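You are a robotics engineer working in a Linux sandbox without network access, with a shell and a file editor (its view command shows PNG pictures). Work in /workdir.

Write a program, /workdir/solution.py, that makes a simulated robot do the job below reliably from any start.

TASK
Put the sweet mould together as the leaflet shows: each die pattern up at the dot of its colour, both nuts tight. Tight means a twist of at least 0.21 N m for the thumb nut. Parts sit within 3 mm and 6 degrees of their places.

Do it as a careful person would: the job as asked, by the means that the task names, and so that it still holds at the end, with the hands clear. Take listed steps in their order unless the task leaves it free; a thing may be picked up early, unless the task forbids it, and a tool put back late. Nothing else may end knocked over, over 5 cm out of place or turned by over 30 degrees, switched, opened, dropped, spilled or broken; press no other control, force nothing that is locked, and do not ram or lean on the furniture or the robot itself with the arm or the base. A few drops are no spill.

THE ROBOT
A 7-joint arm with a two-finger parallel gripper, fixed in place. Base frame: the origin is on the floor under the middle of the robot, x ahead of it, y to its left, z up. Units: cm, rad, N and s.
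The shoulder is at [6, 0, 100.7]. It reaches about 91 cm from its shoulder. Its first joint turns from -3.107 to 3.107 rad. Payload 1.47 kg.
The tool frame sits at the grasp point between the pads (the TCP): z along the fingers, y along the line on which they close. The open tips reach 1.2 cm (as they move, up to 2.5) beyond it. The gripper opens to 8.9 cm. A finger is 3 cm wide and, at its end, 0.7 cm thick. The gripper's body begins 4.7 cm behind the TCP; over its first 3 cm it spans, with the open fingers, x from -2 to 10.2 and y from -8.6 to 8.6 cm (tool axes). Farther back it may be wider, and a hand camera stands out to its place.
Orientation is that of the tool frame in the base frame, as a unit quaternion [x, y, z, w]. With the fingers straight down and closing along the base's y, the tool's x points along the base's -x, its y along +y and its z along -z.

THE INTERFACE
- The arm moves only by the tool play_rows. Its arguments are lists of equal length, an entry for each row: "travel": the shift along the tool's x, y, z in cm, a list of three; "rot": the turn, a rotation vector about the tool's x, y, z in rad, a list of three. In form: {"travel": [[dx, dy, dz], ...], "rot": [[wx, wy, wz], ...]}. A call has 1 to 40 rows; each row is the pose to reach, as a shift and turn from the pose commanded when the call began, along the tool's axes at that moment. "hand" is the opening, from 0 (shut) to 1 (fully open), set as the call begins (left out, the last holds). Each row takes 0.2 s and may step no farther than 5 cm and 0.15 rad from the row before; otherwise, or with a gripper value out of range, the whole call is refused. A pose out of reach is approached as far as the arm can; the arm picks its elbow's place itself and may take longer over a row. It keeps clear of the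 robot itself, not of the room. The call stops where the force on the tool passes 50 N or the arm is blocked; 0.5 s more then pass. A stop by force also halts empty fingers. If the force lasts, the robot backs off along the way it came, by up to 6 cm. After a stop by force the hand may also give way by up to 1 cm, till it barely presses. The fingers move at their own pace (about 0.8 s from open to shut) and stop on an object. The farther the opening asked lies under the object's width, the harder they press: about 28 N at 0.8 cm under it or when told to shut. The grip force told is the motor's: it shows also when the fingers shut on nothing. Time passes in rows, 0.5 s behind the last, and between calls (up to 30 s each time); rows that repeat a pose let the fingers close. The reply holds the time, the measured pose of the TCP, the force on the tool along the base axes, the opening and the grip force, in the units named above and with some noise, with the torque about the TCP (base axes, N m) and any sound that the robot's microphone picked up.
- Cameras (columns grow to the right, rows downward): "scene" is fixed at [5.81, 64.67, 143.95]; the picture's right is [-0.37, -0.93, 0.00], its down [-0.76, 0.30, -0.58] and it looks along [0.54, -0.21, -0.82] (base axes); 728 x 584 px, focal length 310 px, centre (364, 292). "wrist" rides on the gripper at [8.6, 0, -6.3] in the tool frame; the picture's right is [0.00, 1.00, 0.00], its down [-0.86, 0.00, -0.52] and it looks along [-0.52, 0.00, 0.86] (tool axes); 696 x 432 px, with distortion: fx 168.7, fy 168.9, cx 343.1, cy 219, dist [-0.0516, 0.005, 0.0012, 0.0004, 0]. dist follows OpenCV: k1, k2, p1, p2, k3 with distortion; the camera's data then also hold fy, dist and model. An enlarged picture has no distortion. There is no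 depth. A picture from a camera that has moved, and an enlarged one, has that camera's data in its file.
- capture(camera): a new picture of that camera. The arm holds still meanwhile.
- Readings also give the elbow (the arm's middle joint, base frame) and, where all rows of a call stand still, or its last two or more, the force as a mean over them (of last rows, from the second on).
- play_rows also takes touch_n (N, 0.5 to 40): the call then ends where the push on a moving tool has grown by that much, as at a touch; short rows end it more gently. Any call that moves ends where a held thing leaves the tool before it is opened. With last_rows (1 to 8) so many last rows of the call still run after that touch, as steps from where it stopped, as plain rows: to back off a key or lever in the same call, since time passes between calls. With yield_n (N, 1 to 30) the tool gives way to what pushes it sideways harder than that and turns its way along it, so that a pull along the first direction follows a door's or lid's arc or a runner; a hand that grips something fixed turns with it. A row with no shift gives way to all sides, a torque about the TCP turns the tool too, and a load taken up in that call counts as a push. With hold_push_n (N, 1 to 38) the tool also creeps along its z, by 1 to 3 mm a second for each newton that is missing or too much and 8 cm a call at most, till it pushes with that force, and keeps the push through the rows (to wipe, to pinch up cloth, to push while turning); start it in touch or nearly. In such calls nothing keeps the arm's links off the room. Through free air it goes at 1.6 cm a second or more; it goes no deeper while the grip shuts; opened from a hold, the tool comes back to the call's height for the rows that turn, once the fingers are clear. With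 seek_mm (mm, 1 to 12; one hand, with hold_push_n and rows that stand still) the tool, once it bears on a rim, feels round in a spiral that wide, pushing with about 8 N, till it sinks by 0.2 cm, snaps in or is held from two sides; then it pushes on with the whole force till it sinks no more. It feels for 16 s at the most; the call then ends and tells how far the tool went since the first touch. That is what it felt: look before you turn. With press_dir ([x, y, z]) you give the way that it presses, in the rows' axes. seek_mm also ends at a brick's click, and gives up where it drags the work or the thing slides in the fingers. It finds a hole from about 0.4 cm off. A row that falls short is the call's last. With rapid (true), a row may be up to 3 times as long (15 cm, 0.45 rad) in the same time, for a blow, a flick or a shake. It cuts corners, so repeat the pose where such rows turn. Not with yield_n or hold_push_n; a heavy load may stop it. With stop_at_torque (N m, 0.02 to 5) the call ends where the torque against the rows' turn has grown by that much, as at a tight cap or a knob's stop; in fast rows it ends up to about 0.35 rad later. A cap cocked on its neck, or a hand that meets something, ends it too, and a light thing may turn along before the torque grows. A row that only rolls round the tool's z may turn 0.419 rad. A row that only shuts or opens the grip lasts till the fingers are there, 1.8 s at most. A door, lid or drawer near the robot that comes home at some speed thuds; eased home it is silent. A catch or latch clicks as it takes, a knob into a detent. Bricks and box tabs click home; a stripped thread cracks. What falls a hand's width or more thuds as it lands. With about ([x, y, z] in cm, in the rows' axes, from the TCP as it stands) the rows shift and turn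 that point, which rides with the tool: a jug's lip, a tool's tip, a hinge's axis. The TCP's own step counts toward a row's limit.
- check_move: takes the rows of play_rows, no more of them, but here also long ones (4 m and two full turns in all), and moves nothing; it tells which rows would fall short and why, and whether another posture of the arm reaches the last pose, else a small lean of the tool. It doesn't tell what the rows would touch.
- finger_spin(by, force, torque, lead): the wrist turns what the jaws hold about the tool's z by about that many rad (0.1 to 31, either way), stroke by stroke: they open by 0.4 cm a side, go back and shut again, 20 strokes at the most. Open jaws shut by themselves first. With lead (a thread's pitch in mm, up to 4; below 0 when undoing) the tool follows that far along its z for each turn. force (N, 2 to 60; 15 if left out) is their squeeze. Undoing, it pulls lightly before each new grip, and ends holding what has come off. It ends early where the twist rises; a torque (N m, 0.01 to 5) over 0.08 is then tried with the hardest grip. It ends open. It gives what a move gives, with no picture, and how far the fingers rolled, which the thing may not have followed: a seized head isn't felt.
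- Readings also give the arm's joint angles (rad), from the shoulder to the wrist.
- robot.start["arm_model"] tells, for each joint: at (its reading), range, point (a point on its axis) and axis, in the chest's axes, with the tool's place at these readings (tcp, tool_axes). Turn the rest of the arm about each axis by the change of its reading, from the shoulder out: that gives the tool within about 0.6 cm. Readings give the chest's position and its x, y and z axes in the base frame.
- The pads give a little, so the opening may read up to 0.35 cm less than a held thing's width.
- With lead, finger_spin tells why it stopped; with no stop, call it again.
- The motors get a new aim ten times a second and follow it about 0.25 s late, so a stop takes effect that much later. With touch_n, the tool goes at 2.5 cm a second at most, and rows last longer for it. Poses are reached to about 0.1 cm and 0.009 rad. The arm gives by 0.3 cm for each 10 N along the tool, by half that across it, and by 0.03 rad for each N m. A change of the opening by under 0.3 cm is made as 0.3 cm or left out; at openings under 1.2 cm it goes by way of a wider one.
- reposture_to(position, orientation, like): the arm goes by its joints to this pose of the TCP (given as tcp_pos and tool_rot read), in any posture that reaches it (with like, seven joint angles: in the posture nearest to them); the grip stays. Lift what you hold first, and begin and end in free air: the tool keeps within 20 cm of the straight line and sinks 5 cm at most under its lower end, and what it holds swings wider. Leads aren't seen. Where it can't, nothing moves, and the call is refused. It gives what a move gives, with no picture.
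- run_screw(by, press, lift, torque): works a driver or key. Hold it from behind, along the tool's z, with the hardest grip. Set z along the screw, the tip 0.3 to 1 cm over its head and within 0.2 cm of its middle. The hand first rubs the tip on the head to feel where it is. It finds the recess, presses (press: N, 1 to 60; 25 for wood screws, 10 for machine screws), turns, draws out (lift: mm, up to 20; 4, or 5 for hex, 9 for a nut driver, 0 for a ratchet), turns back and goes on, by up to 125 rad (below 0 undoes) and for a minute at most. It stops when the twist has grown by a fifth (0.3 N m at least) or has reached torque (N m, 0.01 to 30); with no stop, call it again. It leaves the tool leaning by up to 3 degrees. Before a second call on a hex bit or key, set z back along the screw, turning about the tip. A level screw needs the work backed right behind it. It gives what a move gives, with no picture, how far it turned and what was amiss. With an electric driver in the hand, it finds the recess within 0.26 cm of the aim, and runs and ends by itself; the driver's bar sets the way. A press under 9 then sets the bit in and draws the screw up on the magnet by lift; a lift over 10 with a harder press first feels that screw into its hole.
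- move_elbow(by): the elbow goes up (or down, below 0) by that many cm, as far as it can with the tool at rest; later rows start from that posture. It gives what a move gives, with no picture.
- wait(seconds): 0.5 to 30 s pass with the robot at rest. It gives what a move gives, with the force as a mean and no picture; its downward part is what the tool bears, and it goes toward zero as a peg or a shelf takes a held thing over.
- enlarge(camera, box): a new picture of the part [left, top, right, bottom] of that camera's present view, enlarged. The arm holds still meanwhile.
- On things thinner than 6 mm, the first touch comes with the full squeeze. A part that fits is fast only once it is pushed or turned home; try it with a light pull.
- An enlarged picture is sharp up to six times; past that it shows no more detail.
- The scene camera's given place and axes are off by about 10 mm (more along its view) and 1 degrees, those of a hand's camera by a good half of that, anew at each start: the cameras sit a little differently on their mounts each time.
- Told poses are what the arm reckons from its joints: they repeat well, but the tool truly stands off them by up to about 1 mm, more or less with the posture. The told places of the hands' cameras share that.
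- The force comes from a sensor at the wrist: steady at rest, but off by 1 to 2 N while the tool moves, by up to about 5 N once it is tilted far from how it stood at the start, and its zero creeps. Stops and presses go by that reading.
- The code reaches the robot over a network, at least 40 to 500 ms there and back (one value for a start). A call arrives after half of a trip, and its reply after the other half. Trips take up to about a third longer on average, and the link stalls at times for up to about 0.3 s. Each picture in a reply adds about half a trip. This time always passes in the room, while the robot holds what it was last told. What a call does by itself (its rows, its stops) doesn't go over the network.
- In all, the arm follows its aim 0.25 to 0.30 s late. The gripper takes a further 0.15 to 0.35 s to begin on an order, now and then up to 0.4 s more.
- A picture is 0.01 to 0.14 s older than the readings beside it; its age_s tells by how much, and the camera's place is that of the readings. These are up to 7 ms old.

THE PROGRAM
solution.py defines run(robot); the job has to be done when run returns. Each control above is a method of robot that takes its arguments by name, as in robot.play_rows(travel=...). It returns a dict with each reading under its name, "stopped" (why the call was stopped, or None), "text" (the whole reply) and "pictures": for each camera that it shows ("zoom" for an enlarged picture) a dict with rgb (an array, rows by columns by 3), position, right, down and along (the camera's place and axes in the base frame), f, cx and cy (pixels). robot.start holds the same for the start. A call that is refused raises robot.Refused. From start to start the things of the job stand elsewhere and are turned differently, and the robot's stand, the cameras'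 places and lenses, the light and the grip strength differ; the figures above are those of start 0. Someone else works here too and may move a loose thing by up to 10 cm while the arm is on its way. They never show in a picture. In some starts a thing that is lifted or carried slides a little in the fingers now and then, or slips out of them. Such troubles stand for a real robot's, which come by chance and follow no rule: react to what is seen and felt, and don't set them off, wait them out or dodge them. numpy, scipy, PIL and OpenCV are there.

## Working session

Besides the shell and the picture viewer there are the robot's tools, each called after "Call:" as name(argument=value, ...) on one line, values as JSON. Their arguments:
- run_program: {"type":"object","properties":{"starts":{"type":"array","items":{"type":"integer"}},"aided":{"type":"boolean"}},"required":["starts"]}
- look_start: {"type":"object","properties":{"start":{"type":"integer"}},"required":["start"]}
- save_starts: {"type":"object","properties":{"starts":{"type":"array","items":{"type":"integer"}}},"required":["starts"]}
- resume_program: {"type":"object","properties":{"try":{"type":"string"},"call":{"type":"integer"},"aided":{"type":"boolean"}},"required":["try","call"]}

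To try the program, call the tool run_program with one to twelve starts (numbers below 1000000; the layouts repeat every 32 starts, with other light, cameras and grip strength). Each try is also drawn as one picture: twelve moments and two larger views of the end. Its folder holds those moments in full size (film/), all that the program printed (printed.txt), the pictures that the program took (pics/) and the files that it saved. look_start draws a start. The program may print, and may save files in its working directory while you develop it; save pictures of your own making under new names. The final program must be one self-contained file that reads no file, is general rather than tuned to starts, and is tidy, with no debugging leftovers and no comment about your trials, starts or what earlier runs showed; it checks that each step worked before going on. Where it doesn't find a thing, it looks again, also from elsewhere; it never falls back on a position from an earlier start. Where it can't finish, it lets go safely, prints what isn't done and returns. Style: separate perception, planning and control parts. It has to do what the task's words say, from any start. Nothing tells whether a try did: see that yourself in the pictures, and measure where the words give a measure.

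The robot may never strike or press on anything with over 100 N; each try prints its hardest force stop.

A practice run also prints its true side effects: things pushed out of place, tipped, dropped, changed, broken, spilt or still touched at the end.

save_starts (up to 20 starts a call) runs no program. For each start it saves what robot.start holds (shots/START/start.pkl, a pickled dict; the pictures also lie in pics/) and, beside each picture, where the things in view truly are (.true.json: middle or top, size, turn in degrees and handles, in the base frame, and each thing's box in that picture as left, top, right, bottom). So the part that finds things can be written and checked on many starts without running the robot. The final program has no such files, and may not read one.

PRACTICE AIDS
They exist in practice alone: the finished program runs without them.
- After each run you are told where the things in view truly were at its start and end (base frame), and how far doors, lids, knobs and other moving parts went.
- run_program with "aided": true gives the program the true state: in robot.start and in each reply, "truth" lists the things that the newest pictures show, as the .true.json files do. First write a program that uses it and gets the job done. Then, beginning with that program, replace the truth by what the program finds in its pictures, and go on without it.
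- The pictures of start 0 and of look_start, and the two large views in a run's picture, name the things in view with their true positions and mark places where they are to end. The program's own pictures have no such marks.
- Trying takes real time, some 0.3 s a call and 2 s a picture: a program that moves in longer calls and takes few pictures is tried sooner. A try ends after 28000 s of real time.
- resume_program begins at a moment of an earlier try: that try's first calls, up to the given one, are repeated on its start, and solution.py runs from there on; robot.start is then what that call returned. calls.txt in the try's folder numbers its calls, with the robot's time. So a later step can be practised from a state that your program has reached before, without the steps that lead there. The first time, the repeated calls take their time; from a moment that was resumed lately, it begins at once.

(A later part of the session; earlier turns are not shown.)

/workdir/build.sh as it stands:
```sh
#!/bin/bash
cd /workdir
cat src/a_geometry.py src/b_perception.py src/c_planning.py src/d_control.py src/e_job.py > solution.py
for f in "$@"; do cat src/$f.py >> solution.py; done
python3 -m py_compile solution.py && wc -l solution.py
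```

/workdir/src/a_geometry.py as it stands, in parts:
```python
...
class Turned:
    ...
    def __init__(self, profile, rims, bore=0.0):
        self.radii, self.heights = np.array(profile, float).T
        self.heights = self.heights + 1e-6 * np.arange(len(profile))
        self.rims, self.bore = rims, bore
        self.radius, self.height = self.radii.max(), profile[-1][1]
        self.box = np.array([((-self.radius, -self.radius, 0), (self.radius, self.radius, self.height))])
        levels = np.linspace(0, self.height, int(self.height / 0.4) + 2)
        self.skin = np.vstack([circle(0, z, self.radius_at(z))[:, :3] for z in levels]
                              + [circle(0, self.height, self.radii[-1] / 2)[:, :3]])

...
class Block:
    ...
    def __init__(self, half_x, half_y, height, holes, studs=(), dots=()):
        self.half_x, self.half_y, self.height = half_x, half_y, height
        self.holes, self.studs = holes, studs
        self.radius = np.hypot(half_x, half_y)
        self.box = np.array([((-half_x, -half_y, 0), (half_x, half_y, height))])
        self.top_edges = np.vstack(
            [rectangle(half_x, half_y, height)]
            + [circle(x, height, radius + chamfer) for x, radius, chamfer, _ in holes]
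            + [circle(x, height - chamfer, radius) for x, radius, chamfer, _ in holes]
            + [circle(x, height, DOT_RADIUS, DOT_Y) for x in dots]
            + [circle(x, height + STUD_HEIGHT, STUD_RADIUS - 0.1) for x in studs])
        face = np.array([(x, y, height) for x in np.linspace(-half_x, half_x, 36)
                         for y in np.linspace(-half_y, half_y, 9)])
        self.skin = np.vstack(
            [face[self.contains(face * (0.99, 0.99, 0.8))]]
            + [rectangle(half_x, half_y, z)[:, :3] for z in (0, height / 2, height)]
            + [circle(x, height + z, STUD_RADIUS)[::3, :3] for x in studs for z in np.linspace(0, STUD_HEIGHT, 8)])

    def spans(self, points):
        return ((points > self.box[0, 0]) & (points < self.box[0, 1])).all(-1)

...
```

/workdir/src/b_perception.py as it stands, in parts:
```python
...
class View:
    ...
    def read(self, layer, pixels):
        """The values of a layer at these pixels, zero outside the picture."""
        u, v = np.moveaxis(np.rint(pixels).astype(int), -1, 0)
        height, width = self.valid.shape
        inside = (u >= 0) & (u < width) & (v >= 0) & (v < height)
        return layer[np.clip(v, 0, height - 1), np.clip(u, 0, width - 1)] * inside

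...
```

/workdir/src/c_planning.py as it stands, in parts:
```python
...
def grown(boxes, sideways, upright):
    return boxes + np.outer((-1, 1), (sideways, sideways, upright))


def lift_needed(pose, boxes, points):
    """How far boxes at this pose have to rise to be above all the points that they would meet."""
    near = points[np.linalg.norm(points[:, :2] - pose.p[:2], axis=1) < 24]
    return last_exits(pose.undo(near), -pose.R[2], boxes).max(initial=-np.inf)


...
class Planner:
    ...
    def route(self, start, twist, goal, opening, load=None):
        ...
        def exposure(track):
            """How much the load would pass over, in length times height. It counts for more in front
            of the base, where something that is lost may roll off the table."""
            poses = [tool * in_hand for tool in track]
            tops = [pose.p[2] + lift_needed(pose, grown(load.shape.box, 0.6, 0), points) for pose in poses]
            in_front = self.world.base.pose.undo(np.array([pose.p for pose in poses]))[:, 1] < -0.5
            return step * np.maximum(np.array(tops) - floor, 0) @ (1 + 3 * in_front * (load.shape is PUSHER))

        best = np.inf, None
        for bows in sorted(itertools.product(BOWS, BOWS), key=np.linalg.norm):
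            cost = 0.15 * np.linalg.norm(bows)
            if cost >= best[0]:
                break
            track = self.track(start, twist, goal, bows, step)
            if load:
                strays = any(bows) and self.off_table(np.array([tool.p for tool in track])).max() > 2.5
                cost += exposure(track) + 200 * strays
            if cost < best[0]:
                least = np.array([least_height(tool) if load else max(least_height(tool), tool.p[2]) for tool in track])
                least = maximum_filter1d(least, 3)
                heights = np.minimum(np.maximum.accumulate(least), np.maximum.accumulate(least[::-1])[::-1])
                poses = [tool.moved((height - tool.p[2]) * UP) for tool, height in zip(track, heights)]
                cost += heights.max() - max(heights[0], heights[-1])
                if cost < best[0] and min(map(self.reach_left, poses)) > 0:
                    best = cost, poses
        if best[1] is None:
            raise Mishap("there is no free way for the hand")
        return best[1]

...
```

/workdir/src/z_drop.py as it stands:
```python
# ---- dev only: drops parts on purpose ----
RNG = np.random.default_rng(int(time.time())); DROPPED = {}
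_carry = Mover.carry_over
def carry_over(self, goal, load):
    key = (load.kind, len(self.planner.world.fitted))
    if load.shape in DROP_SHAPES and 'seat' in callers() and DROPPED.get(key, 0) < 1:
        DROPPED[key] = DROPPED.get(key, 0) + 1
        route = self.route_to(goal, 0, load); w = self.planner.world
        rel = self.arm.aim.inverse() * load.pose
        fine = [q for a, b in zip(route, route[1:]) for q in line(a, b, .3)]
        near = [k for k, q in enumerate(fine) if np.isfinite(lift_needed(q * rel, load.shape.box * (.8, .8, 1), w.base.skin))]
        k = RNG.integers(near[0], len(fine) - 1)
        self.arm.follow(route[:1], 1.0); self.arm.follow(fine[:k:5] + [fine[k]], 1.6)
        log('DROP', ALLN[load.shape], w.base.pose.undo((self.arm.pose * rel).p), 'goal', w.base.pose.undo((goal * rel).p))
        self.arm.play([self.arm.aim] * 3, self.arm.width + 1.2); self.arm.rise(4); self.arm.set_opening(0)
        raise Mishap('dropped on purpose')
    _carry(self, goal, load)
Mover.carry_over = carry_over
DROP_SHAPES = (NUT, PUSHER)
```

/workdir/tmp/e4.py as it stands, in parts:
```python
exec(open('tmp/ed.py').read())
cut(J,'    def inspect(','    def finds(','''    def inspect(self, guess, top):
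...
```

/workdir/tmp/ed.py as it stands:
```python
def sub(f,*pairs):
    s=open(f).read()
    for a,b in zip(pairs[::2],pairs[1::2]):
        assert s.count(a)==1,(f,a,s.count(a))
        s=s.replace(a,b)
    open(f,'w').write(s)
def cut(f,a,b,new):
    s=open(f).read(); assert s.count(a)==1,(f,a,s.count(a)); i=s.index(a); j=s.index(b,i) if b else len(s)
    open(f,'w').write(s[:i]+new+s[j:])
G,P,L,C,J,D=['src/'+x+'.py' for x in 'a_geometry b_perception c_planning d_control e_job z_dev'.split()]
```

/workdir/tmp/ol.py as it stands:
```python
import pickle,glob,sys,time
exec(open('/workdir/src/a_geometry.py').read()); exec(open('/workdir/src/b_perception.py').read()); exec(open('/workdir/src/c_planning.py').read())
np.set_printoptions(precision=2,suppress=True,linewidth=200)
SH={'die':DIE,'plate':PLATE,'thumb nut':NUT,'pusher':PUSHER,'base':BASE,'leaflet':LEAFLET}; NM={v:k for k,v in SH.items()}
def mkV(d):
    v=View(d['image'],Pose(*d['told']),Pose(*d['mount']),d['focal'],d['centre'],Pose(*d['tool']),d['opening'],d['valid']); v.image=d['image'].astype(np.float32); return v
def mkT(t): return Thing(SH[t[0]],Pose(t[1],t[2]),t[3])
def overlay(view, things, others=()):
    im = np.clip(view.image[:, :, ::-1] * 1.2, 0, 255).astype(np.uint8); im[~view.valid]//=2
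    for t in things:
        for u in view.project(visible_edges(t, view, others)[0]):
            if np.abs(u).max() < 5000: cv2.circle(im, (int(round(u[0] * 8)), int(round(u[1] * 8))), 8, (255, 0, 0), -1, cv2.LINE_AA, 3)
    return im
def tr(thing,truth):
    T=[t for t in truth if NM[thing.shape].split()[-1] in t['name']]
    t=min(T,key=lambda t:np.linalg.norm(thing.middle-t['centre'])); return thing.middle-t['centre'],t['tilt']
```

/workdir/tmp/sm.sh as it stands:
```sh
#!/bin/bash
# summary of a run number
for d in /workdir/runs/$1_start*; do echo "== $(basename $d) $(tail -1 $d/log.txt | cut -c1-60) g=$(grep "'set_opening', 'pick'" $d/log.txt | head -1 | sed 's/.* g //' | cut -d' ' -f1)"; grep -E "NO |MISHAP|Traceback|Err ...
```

View /workdir/tmp/m.jpg

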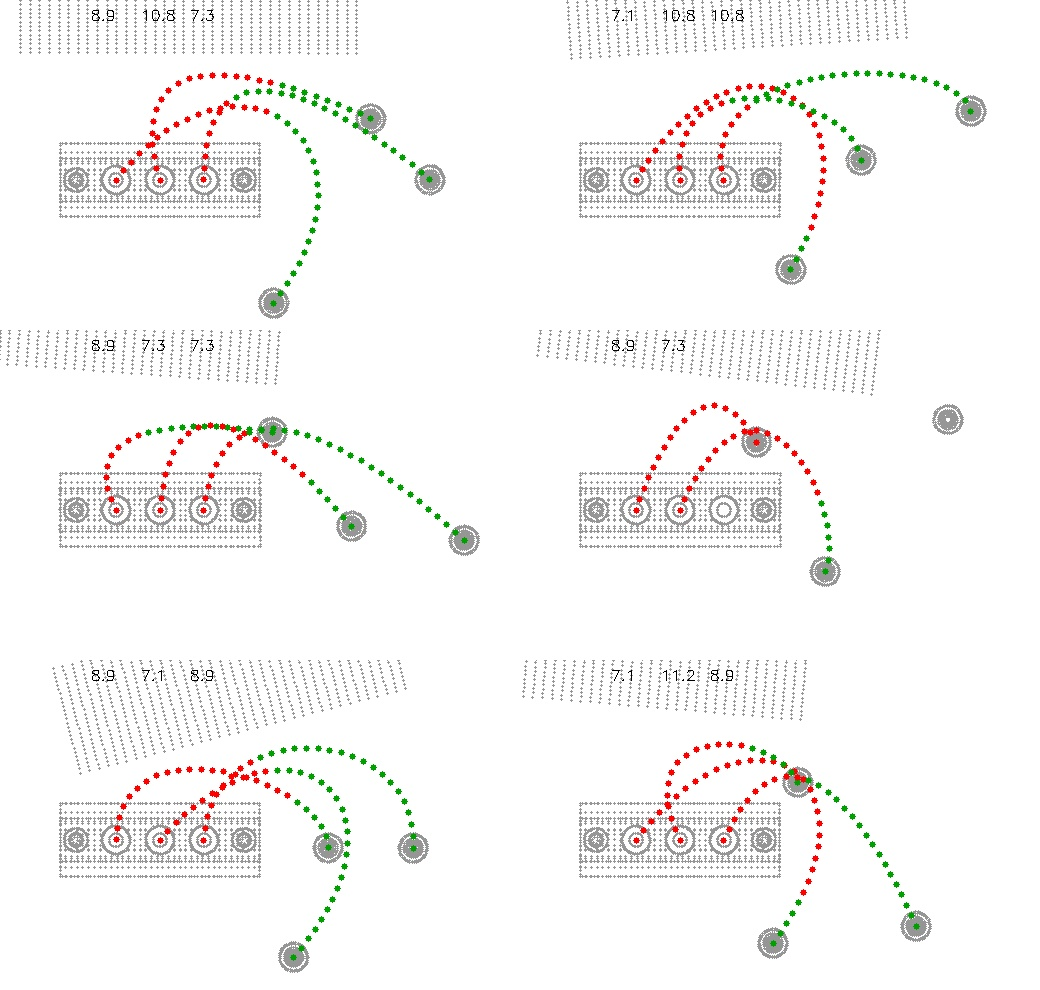

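```bash
cd /workdir && cat > tmp/e1.py <<'E'
exec(open('tmp/ed.py').read())
sub(L,'''                cost += heights.max() - max(heights[0], heights[-1])
''','''                cost += heights.max() + (0.25 * step * np.sum(heights - min(start.p[2], goal.p[2])) if load else 0)
''','''                cost += exposure(track) + 200 * strays''','''                cost += exposure(track) + 200 * strays''')
sub(L,'cost += heights.max() + (0.25','cost += heights.max() - max(start.p[2], goal.p[2]) + (0.25')
E
python3 tmp/e1.py; rm tmp/m.jpg; time python3 tmp/routes.py runs/024_start36/d040_identify.pkl runs/024_start39/d040_identify.pkl runs/024_start42/d037_identify.pkl runs/024_start45/d036_identify.pkl runs/021_start34/d036_identify.pkl runs/020_start11/d063_identify.pkl
```

```text
real	0m44.407s
user	0m43.790s
sys	0m0.788s
```

View /workdir/tmp/m.jpg

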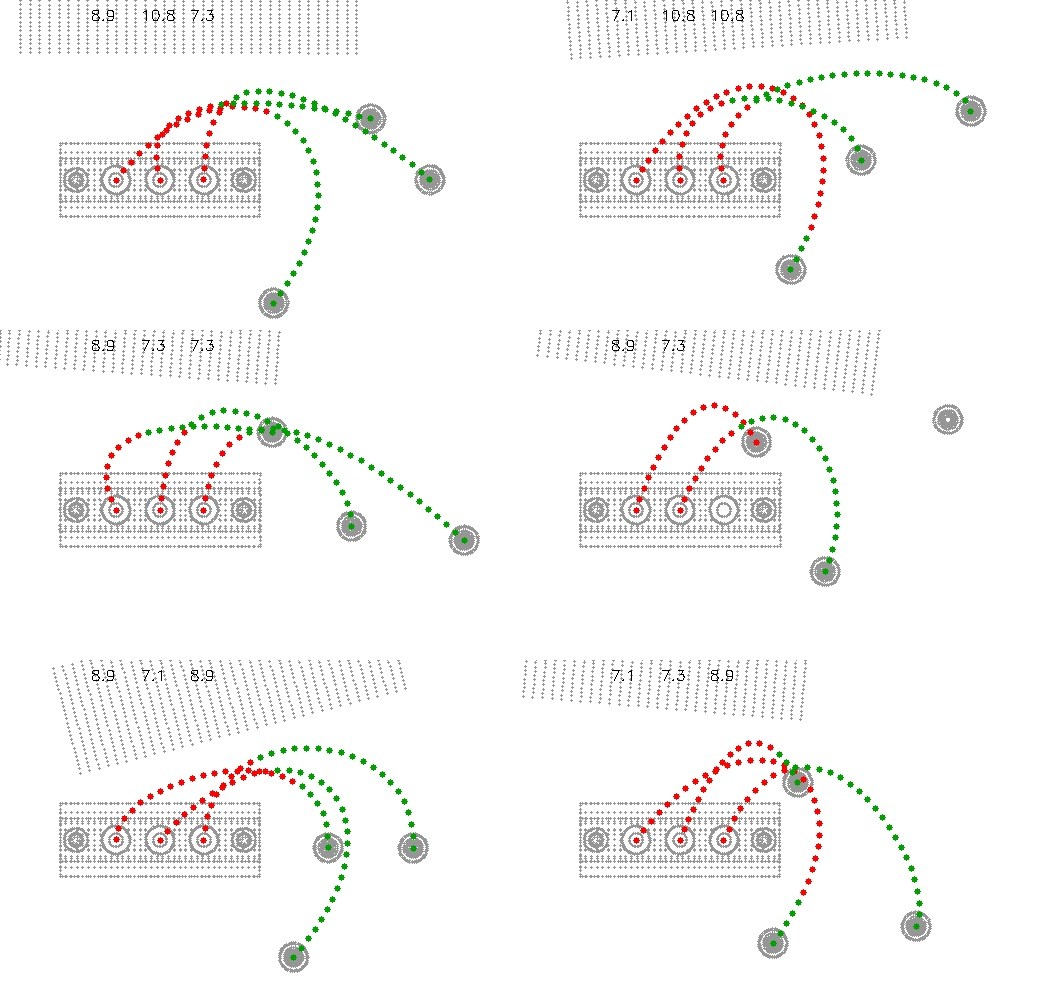

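```bash
cd /workdir && cat > tmp/e1.py <<'E'
exec(open('tmp/ed.py').read())
sub(G,'''        self.box = np.array([((-self.radius, -self.radius, 0), (self.radius, self.radius, self.height))])
''','''        self.boxes = np.array([((-x, -y, 0), (x, y, self.height))
                               for x, y in self.radius * np.array([(1, 0.45), (0.78, 0.78), (0.45, 1)])])
''','self.box = np.array([((-half_x','self.boxes = np.array([((-half_x','(points > self.box[0, 0]) & (points < self.box[0, 1])','(points > self.boxes[0, 0]) & (points < self.boxes[0, 1])')
import re
for f in (L,J,'src/z_drop.py'):
    s=open(f).read(); open(f,'w').write(re.sub(r'\.box\b','.boxes',s))
sub(J,'lift_needed(goal, part.shape.boxes, self','lift_needed(goal, grown(part.shape.boxes, 0.7, 0), self')
E
python3 tmp/e1.py; grep -n "\.box\b" src/*.py; python3 tmp/routes.py runs/024_start36/d040_identify.pkl runs/024_start39/d040_identify.pkl; ./build.sh z_dev
```

```text
1798 solution.py
Traceback (most recent call last):
  File "/workdir/tmp/routes.py", line 7, in <module>
    w.footholds=list(w.base.pose.apply(box_corners(BASE.box)[0,::2]))+list(w.leaflet.pose.apply([(-15,0,0),(15,0,0)]))+[p.pose.p for p in w.loose]
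                                                   ^^^^^^^^
AttributeError: 'Block' object has no attribute 'box'
```

Call:
run_program(starts=[32,35,37,38,41,43,44,46], aided=true)

```text
start 32: the program ran to its end; ended at 1066 s after 681 calls; force stops 0; side effects: none; picture: runs/025_start32/film.png
truly, at the start (base frame, cm): pink die middle [15.1, 68.2, 75.4], turned 107.0 degrees; green die middle [19.3, 60.4, 75.4], turned 157.0 degrees; yellow die middle [27.2, 77.0, 75.4], turned 145.0 degrees; mould plate middle [50.9, 53.1, 75.5], turned -45.0 degrees; wooden pusher middle [28.9, 42.5, 76.8], turned 39.0 degrees; wooden pusher middle [46.5, 30.4, 76.8], turned 79.0 degrees; wooden pusher middle [62.0, 21.6, 76.8], turned 124.0 degrees; thumb nut middle [50.5, 36.0, 74.9], turned -123.0 degrees; thumb nut middle [54.9, 26.7, 74.9], turned 144.0 degrees
truly, at the end (base frame, cm): yellow die middle [46.1, 47.5, 77.0], turned 130.0 degrees; mould plate middle [42.3, 51.4, 78.3], turned -45.0 degrees; wooden pusher middle [38.3, 55.3, 81.1], turned 38.0 degrees; wooden pusher middle [42.2, 51.5, 81.1], turned 94.0 degrees; wooden pusher middle [46.2, 47.6, 81.1], turned 154.0 degrees; thumb nut middle [34.8, 58.8, 80.7], turned -77.0 degrees; thumb nut middle [49.6, 44.0, 80.7], turned 144.0 degrees
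fitting the pink die: the arm was stopped: stopped in row 12: the held thing left the tool; the commanded pose is now the measured one
fitting the green die: it isn't where it was
putting on thumb nut 1: the arm was stopped: stopped in row 1: the held thing left the tool; the commanded pose is now the measured one
putting on thumb nut 1: the arm was stopped: stopped in row 5: the held thing left the tool; the commanded pose is now the measured one
Done: the mould is put together.

start 35: the program ran to its end; ended at 539 s after 381 calls; force stops 0; side effects: none; picture: runs/025_start35/film.png
truly, at the start (base frame, cm): pink die middle [4.3, 61.2, 75.4], turned 90.0 degrees; green die middle [10.2, 57.4, 75.4], turned -159.0 degrees; yellow die middle [20.7, 73.9, 75.4], turned -4.0 degrees; mould plate middle [16.2, 41.2, 75.5], turned -43.0 degrees; wooden pusher middle [35.2, 58.9, 76.8], turned 28.0 degrees; wooden pusher middle [46.6, 45.5, 76.8], turned 118.0 degrees; wooden pusher middle [45.5, 28.6, 76.8], turned -130.0 degrees; thumb nut middle [30.8, 30.1, 74.9], turned 42.0 degrees; thumb nut middle [33.7, 24.4, 74.9], turned 161.0 degrees; bamboo posy middle [64.1, 4.0, 79.1], turned 10.0 degrees
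truly, at the end (base frame, cm): pink die middle [24.2, 55.3, 77.0], turned 37.0 degrees; green die middle [28.0, 51.4, 77.0], turned 171.0 degrees; yellow die middle [32.0, 47.5, 77.0], turned -20.0 degrees; mould plate middle [17.4, 41.7, 75.5], turned -43.0 degrees; wooden pusher middle [35.2, 58.9, 76.8], turned 28.0 degrees; wooden pusher middle [46.6, 45.5, 76.8], turned 118.0 degrees; wooden pusher middle [45.5, 28.6, 76.8], turned -130.0 degrees; thumb nut middle [30.8, 30.1, 74.9], turned 42.0 degrees; thumb nut middle [33.7, 24.4, 74.9], turned 161.0 degrees
fitting the pink die: the arm was stopped: stopped in row 11: the held thing left the tool; the commanded pose is now the measured one
fitting the pink die: it isn't where it was
fitting the plate: the fingers didn't get hold of it
fitting the plate: the arm didn't get where it was sent
fitting the plate: the fingers didn't get hold of it
fitting the plate: the arm didn't get where it was sent
fitting the plate: the arm didn't get where it was sent
fitting the plate: the arm didn't get where it was sent
fitting the plate: the arm didn't get where it was sent
Not done: fitting the plate, and the steps after it.

start 37: the program ran to its end; ended at 813 s after 545 calls; force stops 0; side effects: none; picture: runs/025_start37/film.png
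truly, at the start (base frame, cm): pink die middle [7.5, 64.7, 75.4], turned -77.0 degrees; green die middle [16.8, 51.6, 75.4], turned 155.0 degrees; yellow die middle [20.3, 60.1, 75.4], turned 96.0 degrees; mould plate middle [32.5, 35.4, 75.5], turned -21.0 degrees; wooden pusher middle [40.8, 20.6, 76.8], turned 129.0 degrees; wooden pusher middle [66.9, 27.4, 76.8], turned -161.0 degrees; wooden pusher middle [54.7, 40.4, 76.8], turned 74.0 degrees; thumb nut middle [47.8, 23.2, 74.9], turned -138.0 degrees; thumb nut middle [55.2, 15.4, 74.9], turned -173.0 degrees; mould leaflet middle [56.2, 65.6, 87.3], turned -36.0 degrees
truly, at the end (base frame, cm): mould plate middle [38.7, 47.9, 78.3], turned -45.0 degrees; wooden pusher middle [38.6, 47.9, 81.1], turned 158.0 degrees; wooden pusher middle [42.5, 44.0, 81.1], turned -131.0 degrees; wooden pusher middle [34.8, 51.8, 81.1], turned 74.0 degrees; thumb nut middle [31.3, 55.3, 80.7], turned -76.0 degrees; thumb nut middle [46.1, 40.4, 80.7], turned -158.0 degrees
Done: the mould is put together.

start 38: the program ran to its end; ended at 1219 s after 643 calls; force stops 0; side effects: none; picture: runs/025_start38/film.png
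truly, at the start (base frame, cm): pink die middle [36.6, 40.3, 75.4], turned 139.0 degrees; green die middle [41.9, 14.9, 75.4], turned -99.0 degrees; yellow die middle [47.4, 30.7, 75.4], turned 104.0 degrees; mould plate middle [62.1, 14.6, 75.5], turned 91.0 degrees; wooden pusher middle [57.7, -19.3, 76.8], turned 117.0 degrees; wooden pusher middle [49.7, -8.5, 76.8], turned 63.0 degrees; wooden pusher middle [39.9, -15.6, 76.8], turned -108.0 degrees; thumb nut middle [38.3, -6.1, 74.9], turned -111.0 degrees; thumb nut middle [40.0, -28.9, 74.9], turned 55.0 degrees
truly, at the end (base frame, cm): yellow die middle [51.2, 6.0, 77.0], turned 67.0 degrees; mould plate middle [51.1, 11.5, 78.3], turned 90.0 degrees; wooden pusher middle [51.1, 6.1, 81.1], turned 151.0 degrees; wooden pusher middle [51.2, 17.0, 81.1], turned 93.0 degrees; wooden pusher middle [51.2, 11.6, 81.1], turned -64.0 degrees; thumb nut middle [51.2, 22.0, 80.7], turned -74.0 degrees; thumb nut middle [51.2, 1.0, 80.7], turned 86.0 degrees; mould leaflet middle [79.4, 9.0, 87.3], turned -92.0 degrees
fitting the yellow die: it isn't where it was
putting on thumb nut 1: the arm was stopped: stopped in row 7: the held thing left the tool; the commanded pose is now the measured one
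fitting pusher 3: it doesn't sit in its place
Done: the mould is put together.

start 41: the program ran to its end; ended at 923 s after 605 calls; force stops 0; side effects: none; picture: runs/025_start41/film.png
truly, at the start (base frame, cm): pink die middle [10.3, 64.1, 75.4], turned -46.0 degrees; green die middle [19.9, 53.8, 75.4], turned -144.0 degrees; yellow die middle [29.5, 70.0, 75.4], turned -18.0 degrees; mould plate middle [34.0, 36.6, 75.5], turned -40.0 degrees; wooden pusher middle [52.8, 31.3, 76.8], turned 20.0 degrees; wooden pusher middle [51.9, 49.8, 76.8], turned 165.0 degrees; wooden pusher middle [62.9, 16.6, 76.8], turned -9.0 degrees; thumb nut middle [43.2, 19.4, 74.9], turned -90.0 degrees; thumb nut middle [52.5, 22.4, 74.9], turned -180.0 degrees
truly, at the end (base frame, cm): mould plate middle [38.7, 47.9, 78.3], turned -45.0 degrees; wooden pusher middle [38.7, 47.9, 81.1], turned 35.0 degrees; wooden pusher middle [34.8, 51.8, 81.1], turned 180.0 degrees; wooden pusher middle [42.5, 44.0, 81.1], turned 20.0 degrees; thumb nut middle [31.3, 55.3, 80.7], turned -62.0 degrees; thumb nut middle [46.1, 40.4, 80.7], turned 172.0 degrees
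putting on thumb nut 2: it isn't where it was
Done: the mould is put together.

start 43: the program ran to its end; ended at 825 s after 544 calls; force stops 0; side effects: none; picture: runs/025_start43/film.png
truly, at the start (base frame, cm): pink die middle [6.6, 72.3, 75.4], turned -58.0 degrees; green die middle [18.9, 65.9, 75.4], turned 46.0 degrees; yellow die middle [30.3, 56.7, 75.4], turned 40.0 degrees; mould plate middle [17.7, 38.6, 75.5], turned -66.0 degrees; wooden pusher middle [30.7, 23.4, 76.8], turned 90.0 degrees; wooden pusher middle [44.8, 12.3, 76.8], turned 62.0 degrees; wooden pusher middle [47.1, 35.5, 76.8], turned -86.0 degrees; thumb nut middle [39.6, 24.4, 74.9], turned 131.0 degrees; thumb nut middle [49.9, 22.4, 74.9], turned -167.0 degrees
truly, at the end (base frame, cm): mould plate middle [31.6, 40.8, 78.3], turned -45.0 degrees; wooden pusher middle [27.8, 44.7, 81.1], turned 120.0 degrees; wooden pusher middle [35.5, 37.0, 81.1], turned 91.0 degrees; wooden pusher middle [31.6, 40.8, 81.1], turned -71.0 degrees; thumb nut middle [24.2, 48.2, 80.7], turned 145.0 degrees; thumb nut middle [39.0, 33.4, 80.7], turned -168.0 degrees; mould leaflet middle [46.6, 62.9, 87.3], turned -50.0 degrees
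Done: the mould is put together.

start 44: the program ran to its end; ended at 828 s after 556 calls; force stops 0; side effects: none; picture: runs/025_start44/film.png
truly, at the start (base frame, cm): pink die middle [47.8, 54.6, 75.4], turned 158.0 degrees; green die middle [60.2, 46.9, 75.4], turned 136.0 degrees; yellow die middle [61.9, 36.8, 75.4], turned -32.0 degrees; mould plate middle [48.2, 12.3, 75.5], turned 104.0 degrees; wooden pusher middle [65.2, -17.8, 76.8], turned 69.0 degrees; wooden pusher middle [49.1, -10.5, 76.8], turned -34.0 degrees; wooden pusher middle [72.7, 18.3, 76.8], turned -148.0 degrees; thumb nut middle [59.3, -3.0, 74.9], turned -33.0 degrees; thumb nut middle [56.5, -15.5, 74.9], turned 114.0 degrees
truly, at the end (base frame, cm): mould plate middle [61.2, 16.6, 78.3], turned 90.0 degrees; wooden pusher middle [61.2, 11.1, 81.1], turned 99.0 degrees; wooden pusher middle [61.2, 16.5, 81.1], turned -4.0 degrees; wooden pusher middle [61.2, 22.0, 81.1], turned -147.0 degrees; thumb nut middle [61.2, 27.0, 80.7], turned -18.0 degrees; thumb nut middle [61.2, 6.0, 80.7], turned 114.0 degrees
Done: the mould is put together.

start 46: the program ran to its end; ended at 793 s after 622 calls; force stops 0; side effects: none; picture: runs/025_start46/film.png
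truly, at the start (base frame, cm): pink die middle [2.6, 63.7, 75.4], turned -52.0 degrees; green die middle [-5.7, 64.1, 75.4], turned -124.0 degrees; yellow die middle [4.9, 69.9, 75.4], turned -19.0 degrees; mould plate middle [19.5, 42.8, 75.5], turned -37.0 degrees; wooden pusher middle [48.1, 55.4, 76.8], turned -132.0 degrees; wooden pusher middle [41.0, 22.5, 76.8], turned 108.0 degrees; wooden pusher middle [50.1, 39.7, 76.8], turned 63.0 degrees; thumb nut middle [38.5, 32.6, 74.9], turned 166.0 degrees; thumb nut middle [46.6, 18.5, 74.9], turned 173.0 degrees
truly, at the end (base frame, cm): pink die middle [20.7, 58.8, 77.0], turned -7.0 degrees; green die middle [24.6, 54.9, 77.0], turned -169.0 degrees; yellow die middle [28.5, 51.0, 77.0], turned -49.0 degrees; mould plate middle [24.6, 54.9, 78.3], turned -45.0 degrees; wooden pusher middle [48.1, 55.4, 76.8], turned -132.0 degrees; wooden pusher middle [41.0, 22.5, 76.8], turned 108.0 degrees; wooden pusher middle [42.9, 41.8, 76.8], turned 68.0 degrees; thumb nut middle [17.1, 62.4, 80.7], turned -179.0 degrees; thumb nut middle [32.0, 47.5, 80.7], turned 172.0 degrees; bamboo posy middle [60.6, 7.6, 79.1], turned 10.0 degrees
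fitting pusher 1: the arm didn't get where it was sent
fitting pusher 1: the arm didn't get where it was sent
fitting pusher 1: the arm didn't get where it was sent
fitting pusher 1: the arm didn't get where it was sent
fitting pusher 1: the arm didn't get where it was sent
fitting pusher 1: the arm didn't get where it was sent
fitting pusher 1: the arm didn't get where it was sent
Not done: fitting pusher 1, and the steps after it.
```

```bash
cd /workdir; tmp/sm.sh 025 110 6; grep -h UNWIND runs/025*/log.txt | cut -c1-150
```

```text
== 025_start32 end t 1065.5 cpu 121.819265408 g=
install MISHAP the arm was stopped: stopped in row 12: the held thing left the tool; the commanded pose is now
  see d020_finds_die.jpg NO 0.06 [19.271 62.113 75.374] lean 0.000 truth-err [ 5.87  4.11 -0.03] tilt 0
pick MISHAP it isn't where it was
install MISHAP it isn't where it was
install MISHAP the arm was stopped: stopped in row 1: the held thing left the tool; the commanded pose is now 
install MISHAP the arm was stopped: stopped in row 5: the held thing left the tool; the commanded pose is now 
== 025_start35 end t 539.1 cpu 84.082970607 g=
install MISHAP the arm was stopped: stopped in row 11: the held thing left the tool; the commanded pose is now
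  see d014_finds_die.jpg NO 0.08 [13.157 66.176 75.354] lean 0.000 truth-err [-1.84 -7.52 -0.05] tilt 0
pick MISHAP it isn't where it was
install MISHAP it isn't where it was
  see d037_finds_die.jpg NO 0.47 [20.908 74.058 75.354] lean 0.000 truth-err [ 0.31  0.16 -0.05] tilt 0
pick MISHAP the fingers didn't get hold of it
== 025_start37 end t 812.6 cpu 55.469814248 g=
== 025_start38 end t 1218.3 cpu 111.555930484 g=
  see d021_finds_die.jpg NO 0.08 [47.408 29.762 75.421] lean 0.000 truth-err [-5.99 -4.54  0.02] tilt 0
pick MISHAP it isn't where it was
install MISHAP it isn't where it was
install MISHAP the arm was stopped: stopped in row 7: the held thing left the tool; the commanded pose is now 
  see d074_measure_pusher.jpg NO 0.32 [51.351  5.894 81.136] lean 0.000 truth-err [ 0.25 -0.21  0.04] tilt 0
install MISHAP it doesn't sit in its place
== 025_start41 end t 922.7 cpu 72.128951199 g=
  see d045_finds_nut.jpg NO 0.12 [51.229 23.531 74.925] lean 0.000 truth-err [ 8.23 -1.07  0.02] tilt 0
pick MISHAP it isn't where it was
install MISHAP it isn't where it was
== 025_start43 end t 824.7 cpu 59.55264036 g=
== 025_start44 end t 827.6 cpu 58.127152016 g=
== 025_start46 end t 792.9 cpu 62.643186642 g=
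  SHORT [45.399 44.191 83.292] [20.557 58.749 88.831] [3.061, -1.332, -1.607, 1.585, -1.33, 1.529, -0.436] ['c
install MISHAP the arm didn't get where it was sent
  SHORT [45.127 41.968 90.794] [43.101 43.966 89.686] [3.06, -1.208, -1.567, 1.445, -1.065, 1.665, 1.269] ['ch
install MISHAP the arm didn't get where it was sent
  SHORT [45.146 42.114 90.768] [43.184 43.996 89.682] [3.06, -1.21, -1.564, 1.449, -1.072, 1.662, 1.269] ['che
install MISHAP the arm didn't get where it was sent
UNWIND [ 48.654  10.805 112.097] [2.716, 0.627, -2.625, 2.278, 0.473, 0.923, -0.347] -> [-0.346, -0.604, 0.459, 2.286, 0.417, 0.897, -0.314] None
```

```bash
cd /workdir && sed -i 's/BASE.box)/BASE.boxes)/' tmp/routes.py tmp/rt.py; grep -E "SHORT|UNWIND" runs/025_start35/log.txt runs/025_start46/log.txt | sed "s/\['chest.*//; s/runs.025_//; s/.log.txt//" | cut -c1-170; grep -n "fingers didn't" -B16 runs/025_start35/log.txt | head -19 | cut -c1-190
```

```text
start35:  SHORT [16.472 40.978 86.991] [16.216 40.991 84.633] [3.035, -1.258, -1.377, 2.253, -1.21, 1.513, -0.211] 
start35:  SHORT [16.619 41.213 87.927] [16.338 41.265 84.633] [3.035, -1.218, -1.367, 2.238, -1.178, 1.508, -0.248] 
start35:  SHORT [20.343 42.59  78.403] [29.273 50.233 85.728] [3.065, -1.433, -1.564, 2.196, -1.452, 1.497, 2.855] 
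start35:  SHORT [15.748 42.063 84.038] [15.712 42.096 79.884] [3.061, -0.869, -1.581, 2.276, -1.007, 1.131, -0.332] 
start35:  SHORT [17.196 41.321 78.448] [28.215 51.296 85.834] [3.06, -1.405, -1.562, 2.281, -1.442, 1.466, -0.204] 
start35:  SHORT [17.476 41.501 78.538] [19.696 43.821 78.488] [3.061, -1.382, -1.569, 2.272, -1.428, 1.447, -0.213] 
start46:  SHORT [45.399 44.191 83.292] [20.557 58.749 88.831] [3.061, -1.332, -1.607, 1.585, -1.33, 1.529, -0.436] 
start46:  SHORT [45.127 41.968 90.794] [43.101 43.966 89.686] [3.06, -1.208, -1.567, 1.445, -1.065, 1.665, 1.269] 
start46:  SHORT [45.146 42.114 90.768] [43.184 43.996 89.682] [3.06, -1.21, -1.564, 1.449, -1.072, 1.662, 1.269] 
start46:  SHORT [44.706 41.942 90.815] [42.919 43.737 89.68 ] [3.06, -1.213, -1.555, 1.456, -1.075, 1.674, 1.21] 
start46:  SHORT [44.896 41.871 90.765] [42.955 43.719 89.681] [3.061, -1.199, -1.571, 1.452, -1.061, 1.667, 1.223] 
start46:  SHORT [45.006 42.03  90.67 ] [43.083 43.947 89.679] [3.06, -1.171, -1.602, 1.459, -1.031, 1.63, 1.244] 
start46:  SHORT [45.026 42.049 90.815] [43.083 43.973 89.681] [3.063, -1.204, -1.569, 1.445, -1.063, 1.663, 1.26] 
255-install t 360.5 plate[28.215 51.296 78.254]
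256-route t 360.5
257-  route cpu 0.1 None
258-transfer t 366.2 plate[16.316 41.061 75.454]
259-  transfer cpu 0.4 w 5.4 open 6.8 twists 1.07 1.19 reach 30.1
260-pick t 366.2 plate[16.316 41.061 75.454]
261-route t 366.2
262-  route cpu 0.1 None
263-  see d047_finds_plate.jpg OK 0.93 [16.331 41.033 75.454] lean 0.000 truth-err [ 0.13 -0.17 -0.05] tilt 0
264-  settle 0.09 0.06 0.02
265-  play ['feel_down', 'descend_to'] t 378.0 [16.315 41.01  79.95 ] F [-0.2, 0.0, 0.1] Tz -0.01 w 6.84 g 0.1 q7 -0.216  []
266-  see d048_finds_plate.jpg OK 0.87 [16.326 41.012 75.454] lean 0.000 truth-err [ 0.13 -0.19 -0.05] tilt 0
267-  settle 0.10 0.09 0.06
268-  play ['feel_down', 'descend_to'] t 382.8 [16.442 40.988 79.371] F [-0.2, -0.1, 0.2] Tz 0.0 w 6.84 g 0.1 q7 -0.183  []
269-  play ['set_opening', 'grip'] t 384.4 [16.402 40.988 79.311] F [-0.1, -0.2, 0.2] Tz -0.01 w 0.0 g 20.5 q7 -0.183  []
270-  play ['set_opening', 'grip'] t 386.1 [16.472 41.018 79.391] F [-0.2, -0.2, 0.3] Tz -0.02 w 6.8 g 0.1 q7 -0.182  []
271:pick MISHAP the fingers didn't get hold of it
272:install MISHAP the fingers didn't get hold of it
--
```

```bash
cd /workdir; ls; wc -l src/*; cat build.sh; cat src/a_geometry.py
```

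```text
__pycache__
build.sh
pics
runs
shots
solution.py
src
src_v1
start0
tmp
  285 src/a_geometry.py
  490 src/b_perception.py
  308 src/c_planning.py
  141 src/d_control.py
  442 src/e_job.py
  132 src/z_dev.py
   19 src/z_drop.py
 1817 total
#!/bin/bash
cd /workdir
cat src/a_geometry.py src/b_perception.py src/c_planning.py src/d_control.py src/e_job.py > solution.py
for f in "$@"; do cat src/$f.py >> solution.py; done
python3 -m py_compile solution.py && wc -l solution.py
"""Puts the sugar sweet mould together: dies, plate, thumb nuts, pushers.

Lengths are in cm and angles in rad. The file has five parts: geometry (poses
and the shapes of the kit and the hand), perception (fitting those shapes to
pictures), planning (grasps and paths), control (the arm) and the job itself.
"""
import itertools
from contextlib import suppress

import cv2
import numpy as np
from scipy.ndimage import maximum_filter1d
from scipy.spatial import ConvexHull
from scipy.spatial.transform import Rotation

# =============================================================================
# Geometry
# =============================================================================

UP = np.array([0.0, 0.0, 1.0])


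def turn(rotvec):
    return Rotation.from_rotvec(rotvec).as_matrix()


def unit(v):
    return v / np.linalg.norm(v, axis=-1, keepdims=True)


def wrap(angle, period=2 * np.pi):
    return (angle + period / 2) % period - period / 2


def heading(v):
    return np.arctan2(v[1], v[0])


def leaning(lean, towards):
    """The rotation that leans the z axis towards a heading."""
    return turn(towards * UP) @ turn((0, lean, 0))


class Pose:
    """A frame: its origin p and its axes, the columns of R."""

    def __init__(self, p, R=np.eye(3)):
        self.p, self.R = np.array(p, float), np.array(R, float)

    def __mul__(self, other):
        return Pose(self.apply(other.p), self.R @ other.R)

    def apply(self, points):
        return np.asarray(points) @ self.R.T + self.p

    def undo(self, points):
        return (points - self.p) @ self.R

    def inverse(self):
        return Pose(-self.R.T @ self.p, self.R.T)

    def moved(self, shift, rotvec=(0, 0, 0)):
        """Shifted, and turned about its own origin, along the outer axes."""
        return Pose(self.p + shift, turn(rotvec) @ self.R)

    @property
    def yaw(self):
        return heading(self.R[:, 0])

    @property
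    def lean(self):
        return np.arccos(np.clip(self.R[2, 2], -1, 1))


ORIGIN = Pose((0, 0, 0))


# An edge is an array of samples, each a point followed by the tangent there.

def circle(x, z, radius, y=0.0):
    angles = np.linspace(0, 2 * np.pi, int(14 + 14 * radius), endpoint=False)
    cos, sin, zero = np.cos(angles), np.sin(angles), 0 * angles
    return np.column_stack([x + radius * cos, y + radius * sin, z + zero, -sin, cos, zero])


def segment(start, end, spacing=0.5):
    start, end = np.array(start, float), np.array(end, float)
    count = max(3, int(np.linalg.norm(end - start) / spacing))
    points = start + np.outer((np.arange(count) + 0.5) / count, end - start)
    return np.hstack([points, np.tile(unit(end - start), (count, 1))])


def rectangle(half_x, half_y, z):
    corners = [(-half_x, -half_y, z), (half_x, -half_y, z), (half_x, half_y, z), (-half_x, half_y, z)]
    return np.vstack([segment(a, b) for a, b in zip(corners, corners[1:] + corners[:1])])


def flanks(x, radius, low, high, eye):
    """The two outline edges of an upright cylinder, as seen from eye."""
    offset = eye[:2] - (x, 0)
    half = np.arccos(min(1.0, radius / max(np.linalg.norm(offset), 1e-6)))
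    feet = [(x + radius * np.cos(a), radius * np.sin(a)) for a in heading(offset) + np.array([half, -half])]
    return np.vstack([segment((*foot, low), (*foot, high), 0.3) for foot in feet])


class Turned:
    """A round part, standing on its origin; profile and rims are (radius, z) pairs."""

    def __init__(self, profile, rims, bore=0.0):
        self.radii, self.heights = np.array(profile, float).T
        self.heights = self.heights + 1e-6 * np.arange(len(profile))
        self.rims, self.bore = rims, bore
        self.radius, self.height = self.radii.max(), profile[-1][1]
        self.boxes = np.array([((-x, -y, 0), (x, y, self.height))
                               for x, y in self.radius * np.array([(1, 0.45), (0.78, 0.78), (0.45, 1)])])
        levels = np.linspace(0, self.height, int(self.height / 0.4) + 2)
        self.skin = np.vstack([circle(0, z, self.radius_at(z))[:, :3] for z in levels]
                              + [circle(0, self.height, self.radii[-1] / 2)[:, :3]])

    def radius_at(self, z):
        return np.interp(z, self.heights, self.radii, left=0, right=0)

    def spans(self, points):
        """Which points lie within the outer shape; contains leaves the holes out."""
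        return np.hypot(points[..., 0], points[..., 1]) < self.radius_at(points[..., 2]) - 0.01

    def contains(self, points):
        return self.spans(points) & (np.hypot(points[..., 0], points[..., 1]) >= self.bore)

    def edges(self, eye):
        walls = [flanks(0, self.radii[k], self.heights[k], self.heights[k + 1], eye)
                 for k in range(len(self.radii) - 1) if self.radii[k] == self.radii[k + 1]]
        return np.vstack([circle(0, z, radius) for radius, z in self.rims] + walls)


class Block:
    """A board lying on its origin, with holes (x, radius, chamfer, depth), studs and dots."""

    def __init__(self, half_x, half_y, height, holes, studs=(), dots=()):
        self.half_x, self.half_y, self.height = half_x, half_y, height
        self.holes, self.studs = holes, studs
        self.radius = np.hypot(half_x, half_y)
        self.boxes = np.array([((-half_x, -half_y, 0), (half_x, half_y, height))])
        self.top_edges = np.vstack(
            [rectangle(half_x, half_y, height)]
            + [circle(x, height, radius + chamfer) for x, radius, chamfer, _ in holes]
            + [circle(x, height - chamfer, radius) for x, radius, chamfer, _ in holes]
            + [circle(x, height, DOT_RADIUS, DOT_Y) for x in dots]
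            + [circle(x, height + STUD_HEIGHT, STUD_RADIUS - 0.1) for x in studs])
        face = np.array([(x, y, height) for x in np.linspace(-half_x, half_x, 36)
                         for y in np.linspace(-half_y, half_y, 9)])
        self.skin = np.vstack(
            [face[self.contains(face * (0.99, 0.99, 0.8))]]
            + [rectangle(half_x, half_y, z)[:, :3] for z in (0, height / 2, height)]
            + [circle(x, height + z, STUD_RADIUS)[::3, :3] for x in studs for z in np.linspace(0, STUD_HEIGHT, 8)])

    def spans(self, points):
        return ((points > self.boxes[0, 0]) & (points < self.boxes[0, 1])).all(-1)

    def contains(self, points):
        x, y, z = np.moveaxis(points, -1, 0)
        inside = self.spans(points)
        for middle, radius, chamfer, depth in self.holes:
            mouth = np.maximum(z - self.height + chamfer, 0)
            inside &= (np.hypot(x - middle, y) > radius + mouth + 0.01) | (z < self.height - depth)
        for middle in self.studs:
            inside |= (np.hypot(x - middle, y) < STUD_RADIUS - 0.01) & (z > 0) & (z < self.height + STUD_HEIGHT)
        return inside

    def edges(self, eye):
        top = self.height + STUD_HEIGHT
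        return np.vstack([self.top_edges] + [flanks(x, STUD_RADIUS, top - 2.5, top - 0.1, eye) for x in self.studs])


class Sheet:
    """A card that stands on its lower edge, the x axis, and leans back towards +y."""

    def __init__(self, half_x, length, lean):
        self.half_x, self.length = half_x, length
        self.slope = np.array([0, np.sin(lean), np.cos(lean)])
        self.radius, self.height = np.hypot(half_x, length), length * np.cos(lean)
        self.skin = np.array([(x, 0, 0) + s * self.slope for x in np.linspace(-half_x, half_x, 36)
                              for s in np.linspace(0, length, 26)])

    def contains(self, points):
        x, y, z = np.moveaxis(points, -1, 0)
        behind = y - z * self.slope[1] / self.slope[2]
        return (abs(x) < self.half_x) & (z > 0) & (z < self.height) & (behind > 0.05) & (y < 20)

    spans = contains

    def edges(self, eye):
        left, right = np.array([-self.half_x, 0, 0]), np.array([self.half_x, 0, 0])
        return np.vstack([segment(left, right, 1.0)] + [segment(end, end + 16 * self.slope, 1.0) for end in (left, right)])


POCKETS, POCKET_DEPTH = (-5.5, 0.0, 5.5), 1.2
STUDS, STUD_RADIUS, STUD_HEIGHT = (-10.5, 10.5), 0.4, 4.6
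DOT_Y, DOT_RADIUS = -3.69, 0.65
HOLE_RADIUS = 1.86

BASE = Block(12.5, 4.6, 2.8, [(x, 1.82, 0.15, POCKET_DEPTH) for x in POCKETS], STUDS, POCKETS)
PLATE = Block(12.5, 2.7, 3.0, [(x, HOLE_RADIUS, 0.2, 3.1) for x in POCKETS] + [(x, 0.45, 0.2, 3.1) for x in STUDS])
DIE = Turned([(1.68, 0), (1.8, 0.12), (1.8, 2.68), (1.68, 2.8)], [(1.8, 0.12), (1.8, 2.68), (1.68, 2.8)])
NUT = Turned([(0.9, 0), (0.9, 0.6), (1.42, 0.6), (1.48, 0.7), (1.48, 1.7), (1.42, 1.8)],
             [(0.9, 0), (0.52, 0), (1.46, 0.6), (1.425, 1.8), (0.43, 1.8)], 0.44)
PUSHER = Turned([(1.65, 0), (1.8, 0.12), (1.8, 1.7), (0.7, 1.8), (0.7, 3.3), (1.2, 3.8), (1.2, 5.2), (0.9, 5.5)],
                [(1.67, 0), (1.8, 0.12), (1.8, 1.7), (1.2, 3.8), (1.2, 5.2), (0.9, 5.5)])
LEAFLET = Sheet(21.0, 29.7, 0.47)


class Thing:
    """A shape at a pose. Dies also have a colour; score tells how well a picture showed it."""

    def __init__(self, shape, pose, colour=None):
        self.shape, self.pose, self.colour, self.score = shape, pose, colour, 0.0

    def at(self, pose):
        return Thing(self.shape, pose, self.colour)

    def about(self, middle, rotation):
        """The same thing with its middle there, and turned so."""
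        return self.at(Pose(middle - self.shape.height / 2 * rotation[:, 2], rotation))

    def lowered_to(self, z):
        return self.at(self.pose.moved((z - self.skin[:, 2].min()) * UP))

    @property
    def kind(self):
        return self.shape, self.colour

    @property
    def middle(self):
        return self.pose.apply(self.shape.height / 2 * UP)

    @property
    def skin(self):
        return self.pose.apply(self.shape.skin)

    def contains(self, points):
        return self.shape.contains(self.pose.undo(points))


FULL_OPENING = 8.88
FINGER_HALF_WIDTH, FINGER_THICKNESS = 1.5, 0.72
PAD_MIDDLE = 0.9                # from the tip


def tip_reach(opening):
    """How far the finger tips stand beyond the TCP; they swing on links."""
    return np.sqrt(5.5 ** 2 - (opening / 2 - 0.9) ** 2) - 2.97


def finger_boxes(opening):
    """Both fingers, from tip to knuckle, as (low, high) corners in the tool frame."""
    inner, tip = opening / 2, tip_reach(opening)
    right = [((-FINGER_HALF_WIDTH, inner, tip - 1.7), (FINGER_HALF_WIDTH, inner + FINGER_THICKNESS, tip)),
             ((-FINGER_HALF_WIDTH, inner, tip - 5.0), (FINGER_HALF_WIDTH, inner + 1.3, tip - 1.7)),
             ((-1.8, inner, tip - 6.5), (1.8, inner + 2.6, tip - 4.6)),
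             ((-1.8, inner, -8.0), (1.8, inner + 4.2, tip - 6.0))]
    return np.array(right + [((x0, -y1, z0), (x1, -y0, z1)) for (x0, y0, z0), (x1, y1, z1) in right])


BODY_BOXES = np.array([((-2.5, -5.5, -8.0), (2.5, 5.5, -4.7)),      # palm
                       ((-4.5, -6.0, -16.0), (4.5, 6.0, -7.7)),     # housing
                       ((2.0, -2.2, -11.0), (10.5, 2.2, -4.7)),     # camera and its bracket
                       ((-8.0, -2.2, -12.0), (-2.0, 2.2, -7.7)),    # box at the back
                       ((-7.0, -7.0, -32.0), (7.0, 7.0, -16.0))])   # wrist


def box_corners(boxes):
    picks = np.array(list(itertools.product((0, 1), repeat=3)))
    return boxes[:, picks, np.arange(3)]


def hand_boxes(opening):
    return np.vstack([finger_boxes(opening), BODY_BOXES])


def last_exits(points, directions, boxes):
    """For lines through the points: how far along each leaves the last of the boxes; -inf if it meets none."""
    directions = np.where(abs(directions) < 1e-6, 1e-6, directions)[..., None, :]
    low, high = ((boxes[:, side] - points[:, None]) / directions for side in (0, 1))
    enters, leaves = np.minimum(low, high).max(2), np.maximum(low, high).min(2)
    return np.where(enters < leaves, leaves, -np.inf).max(1)
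```

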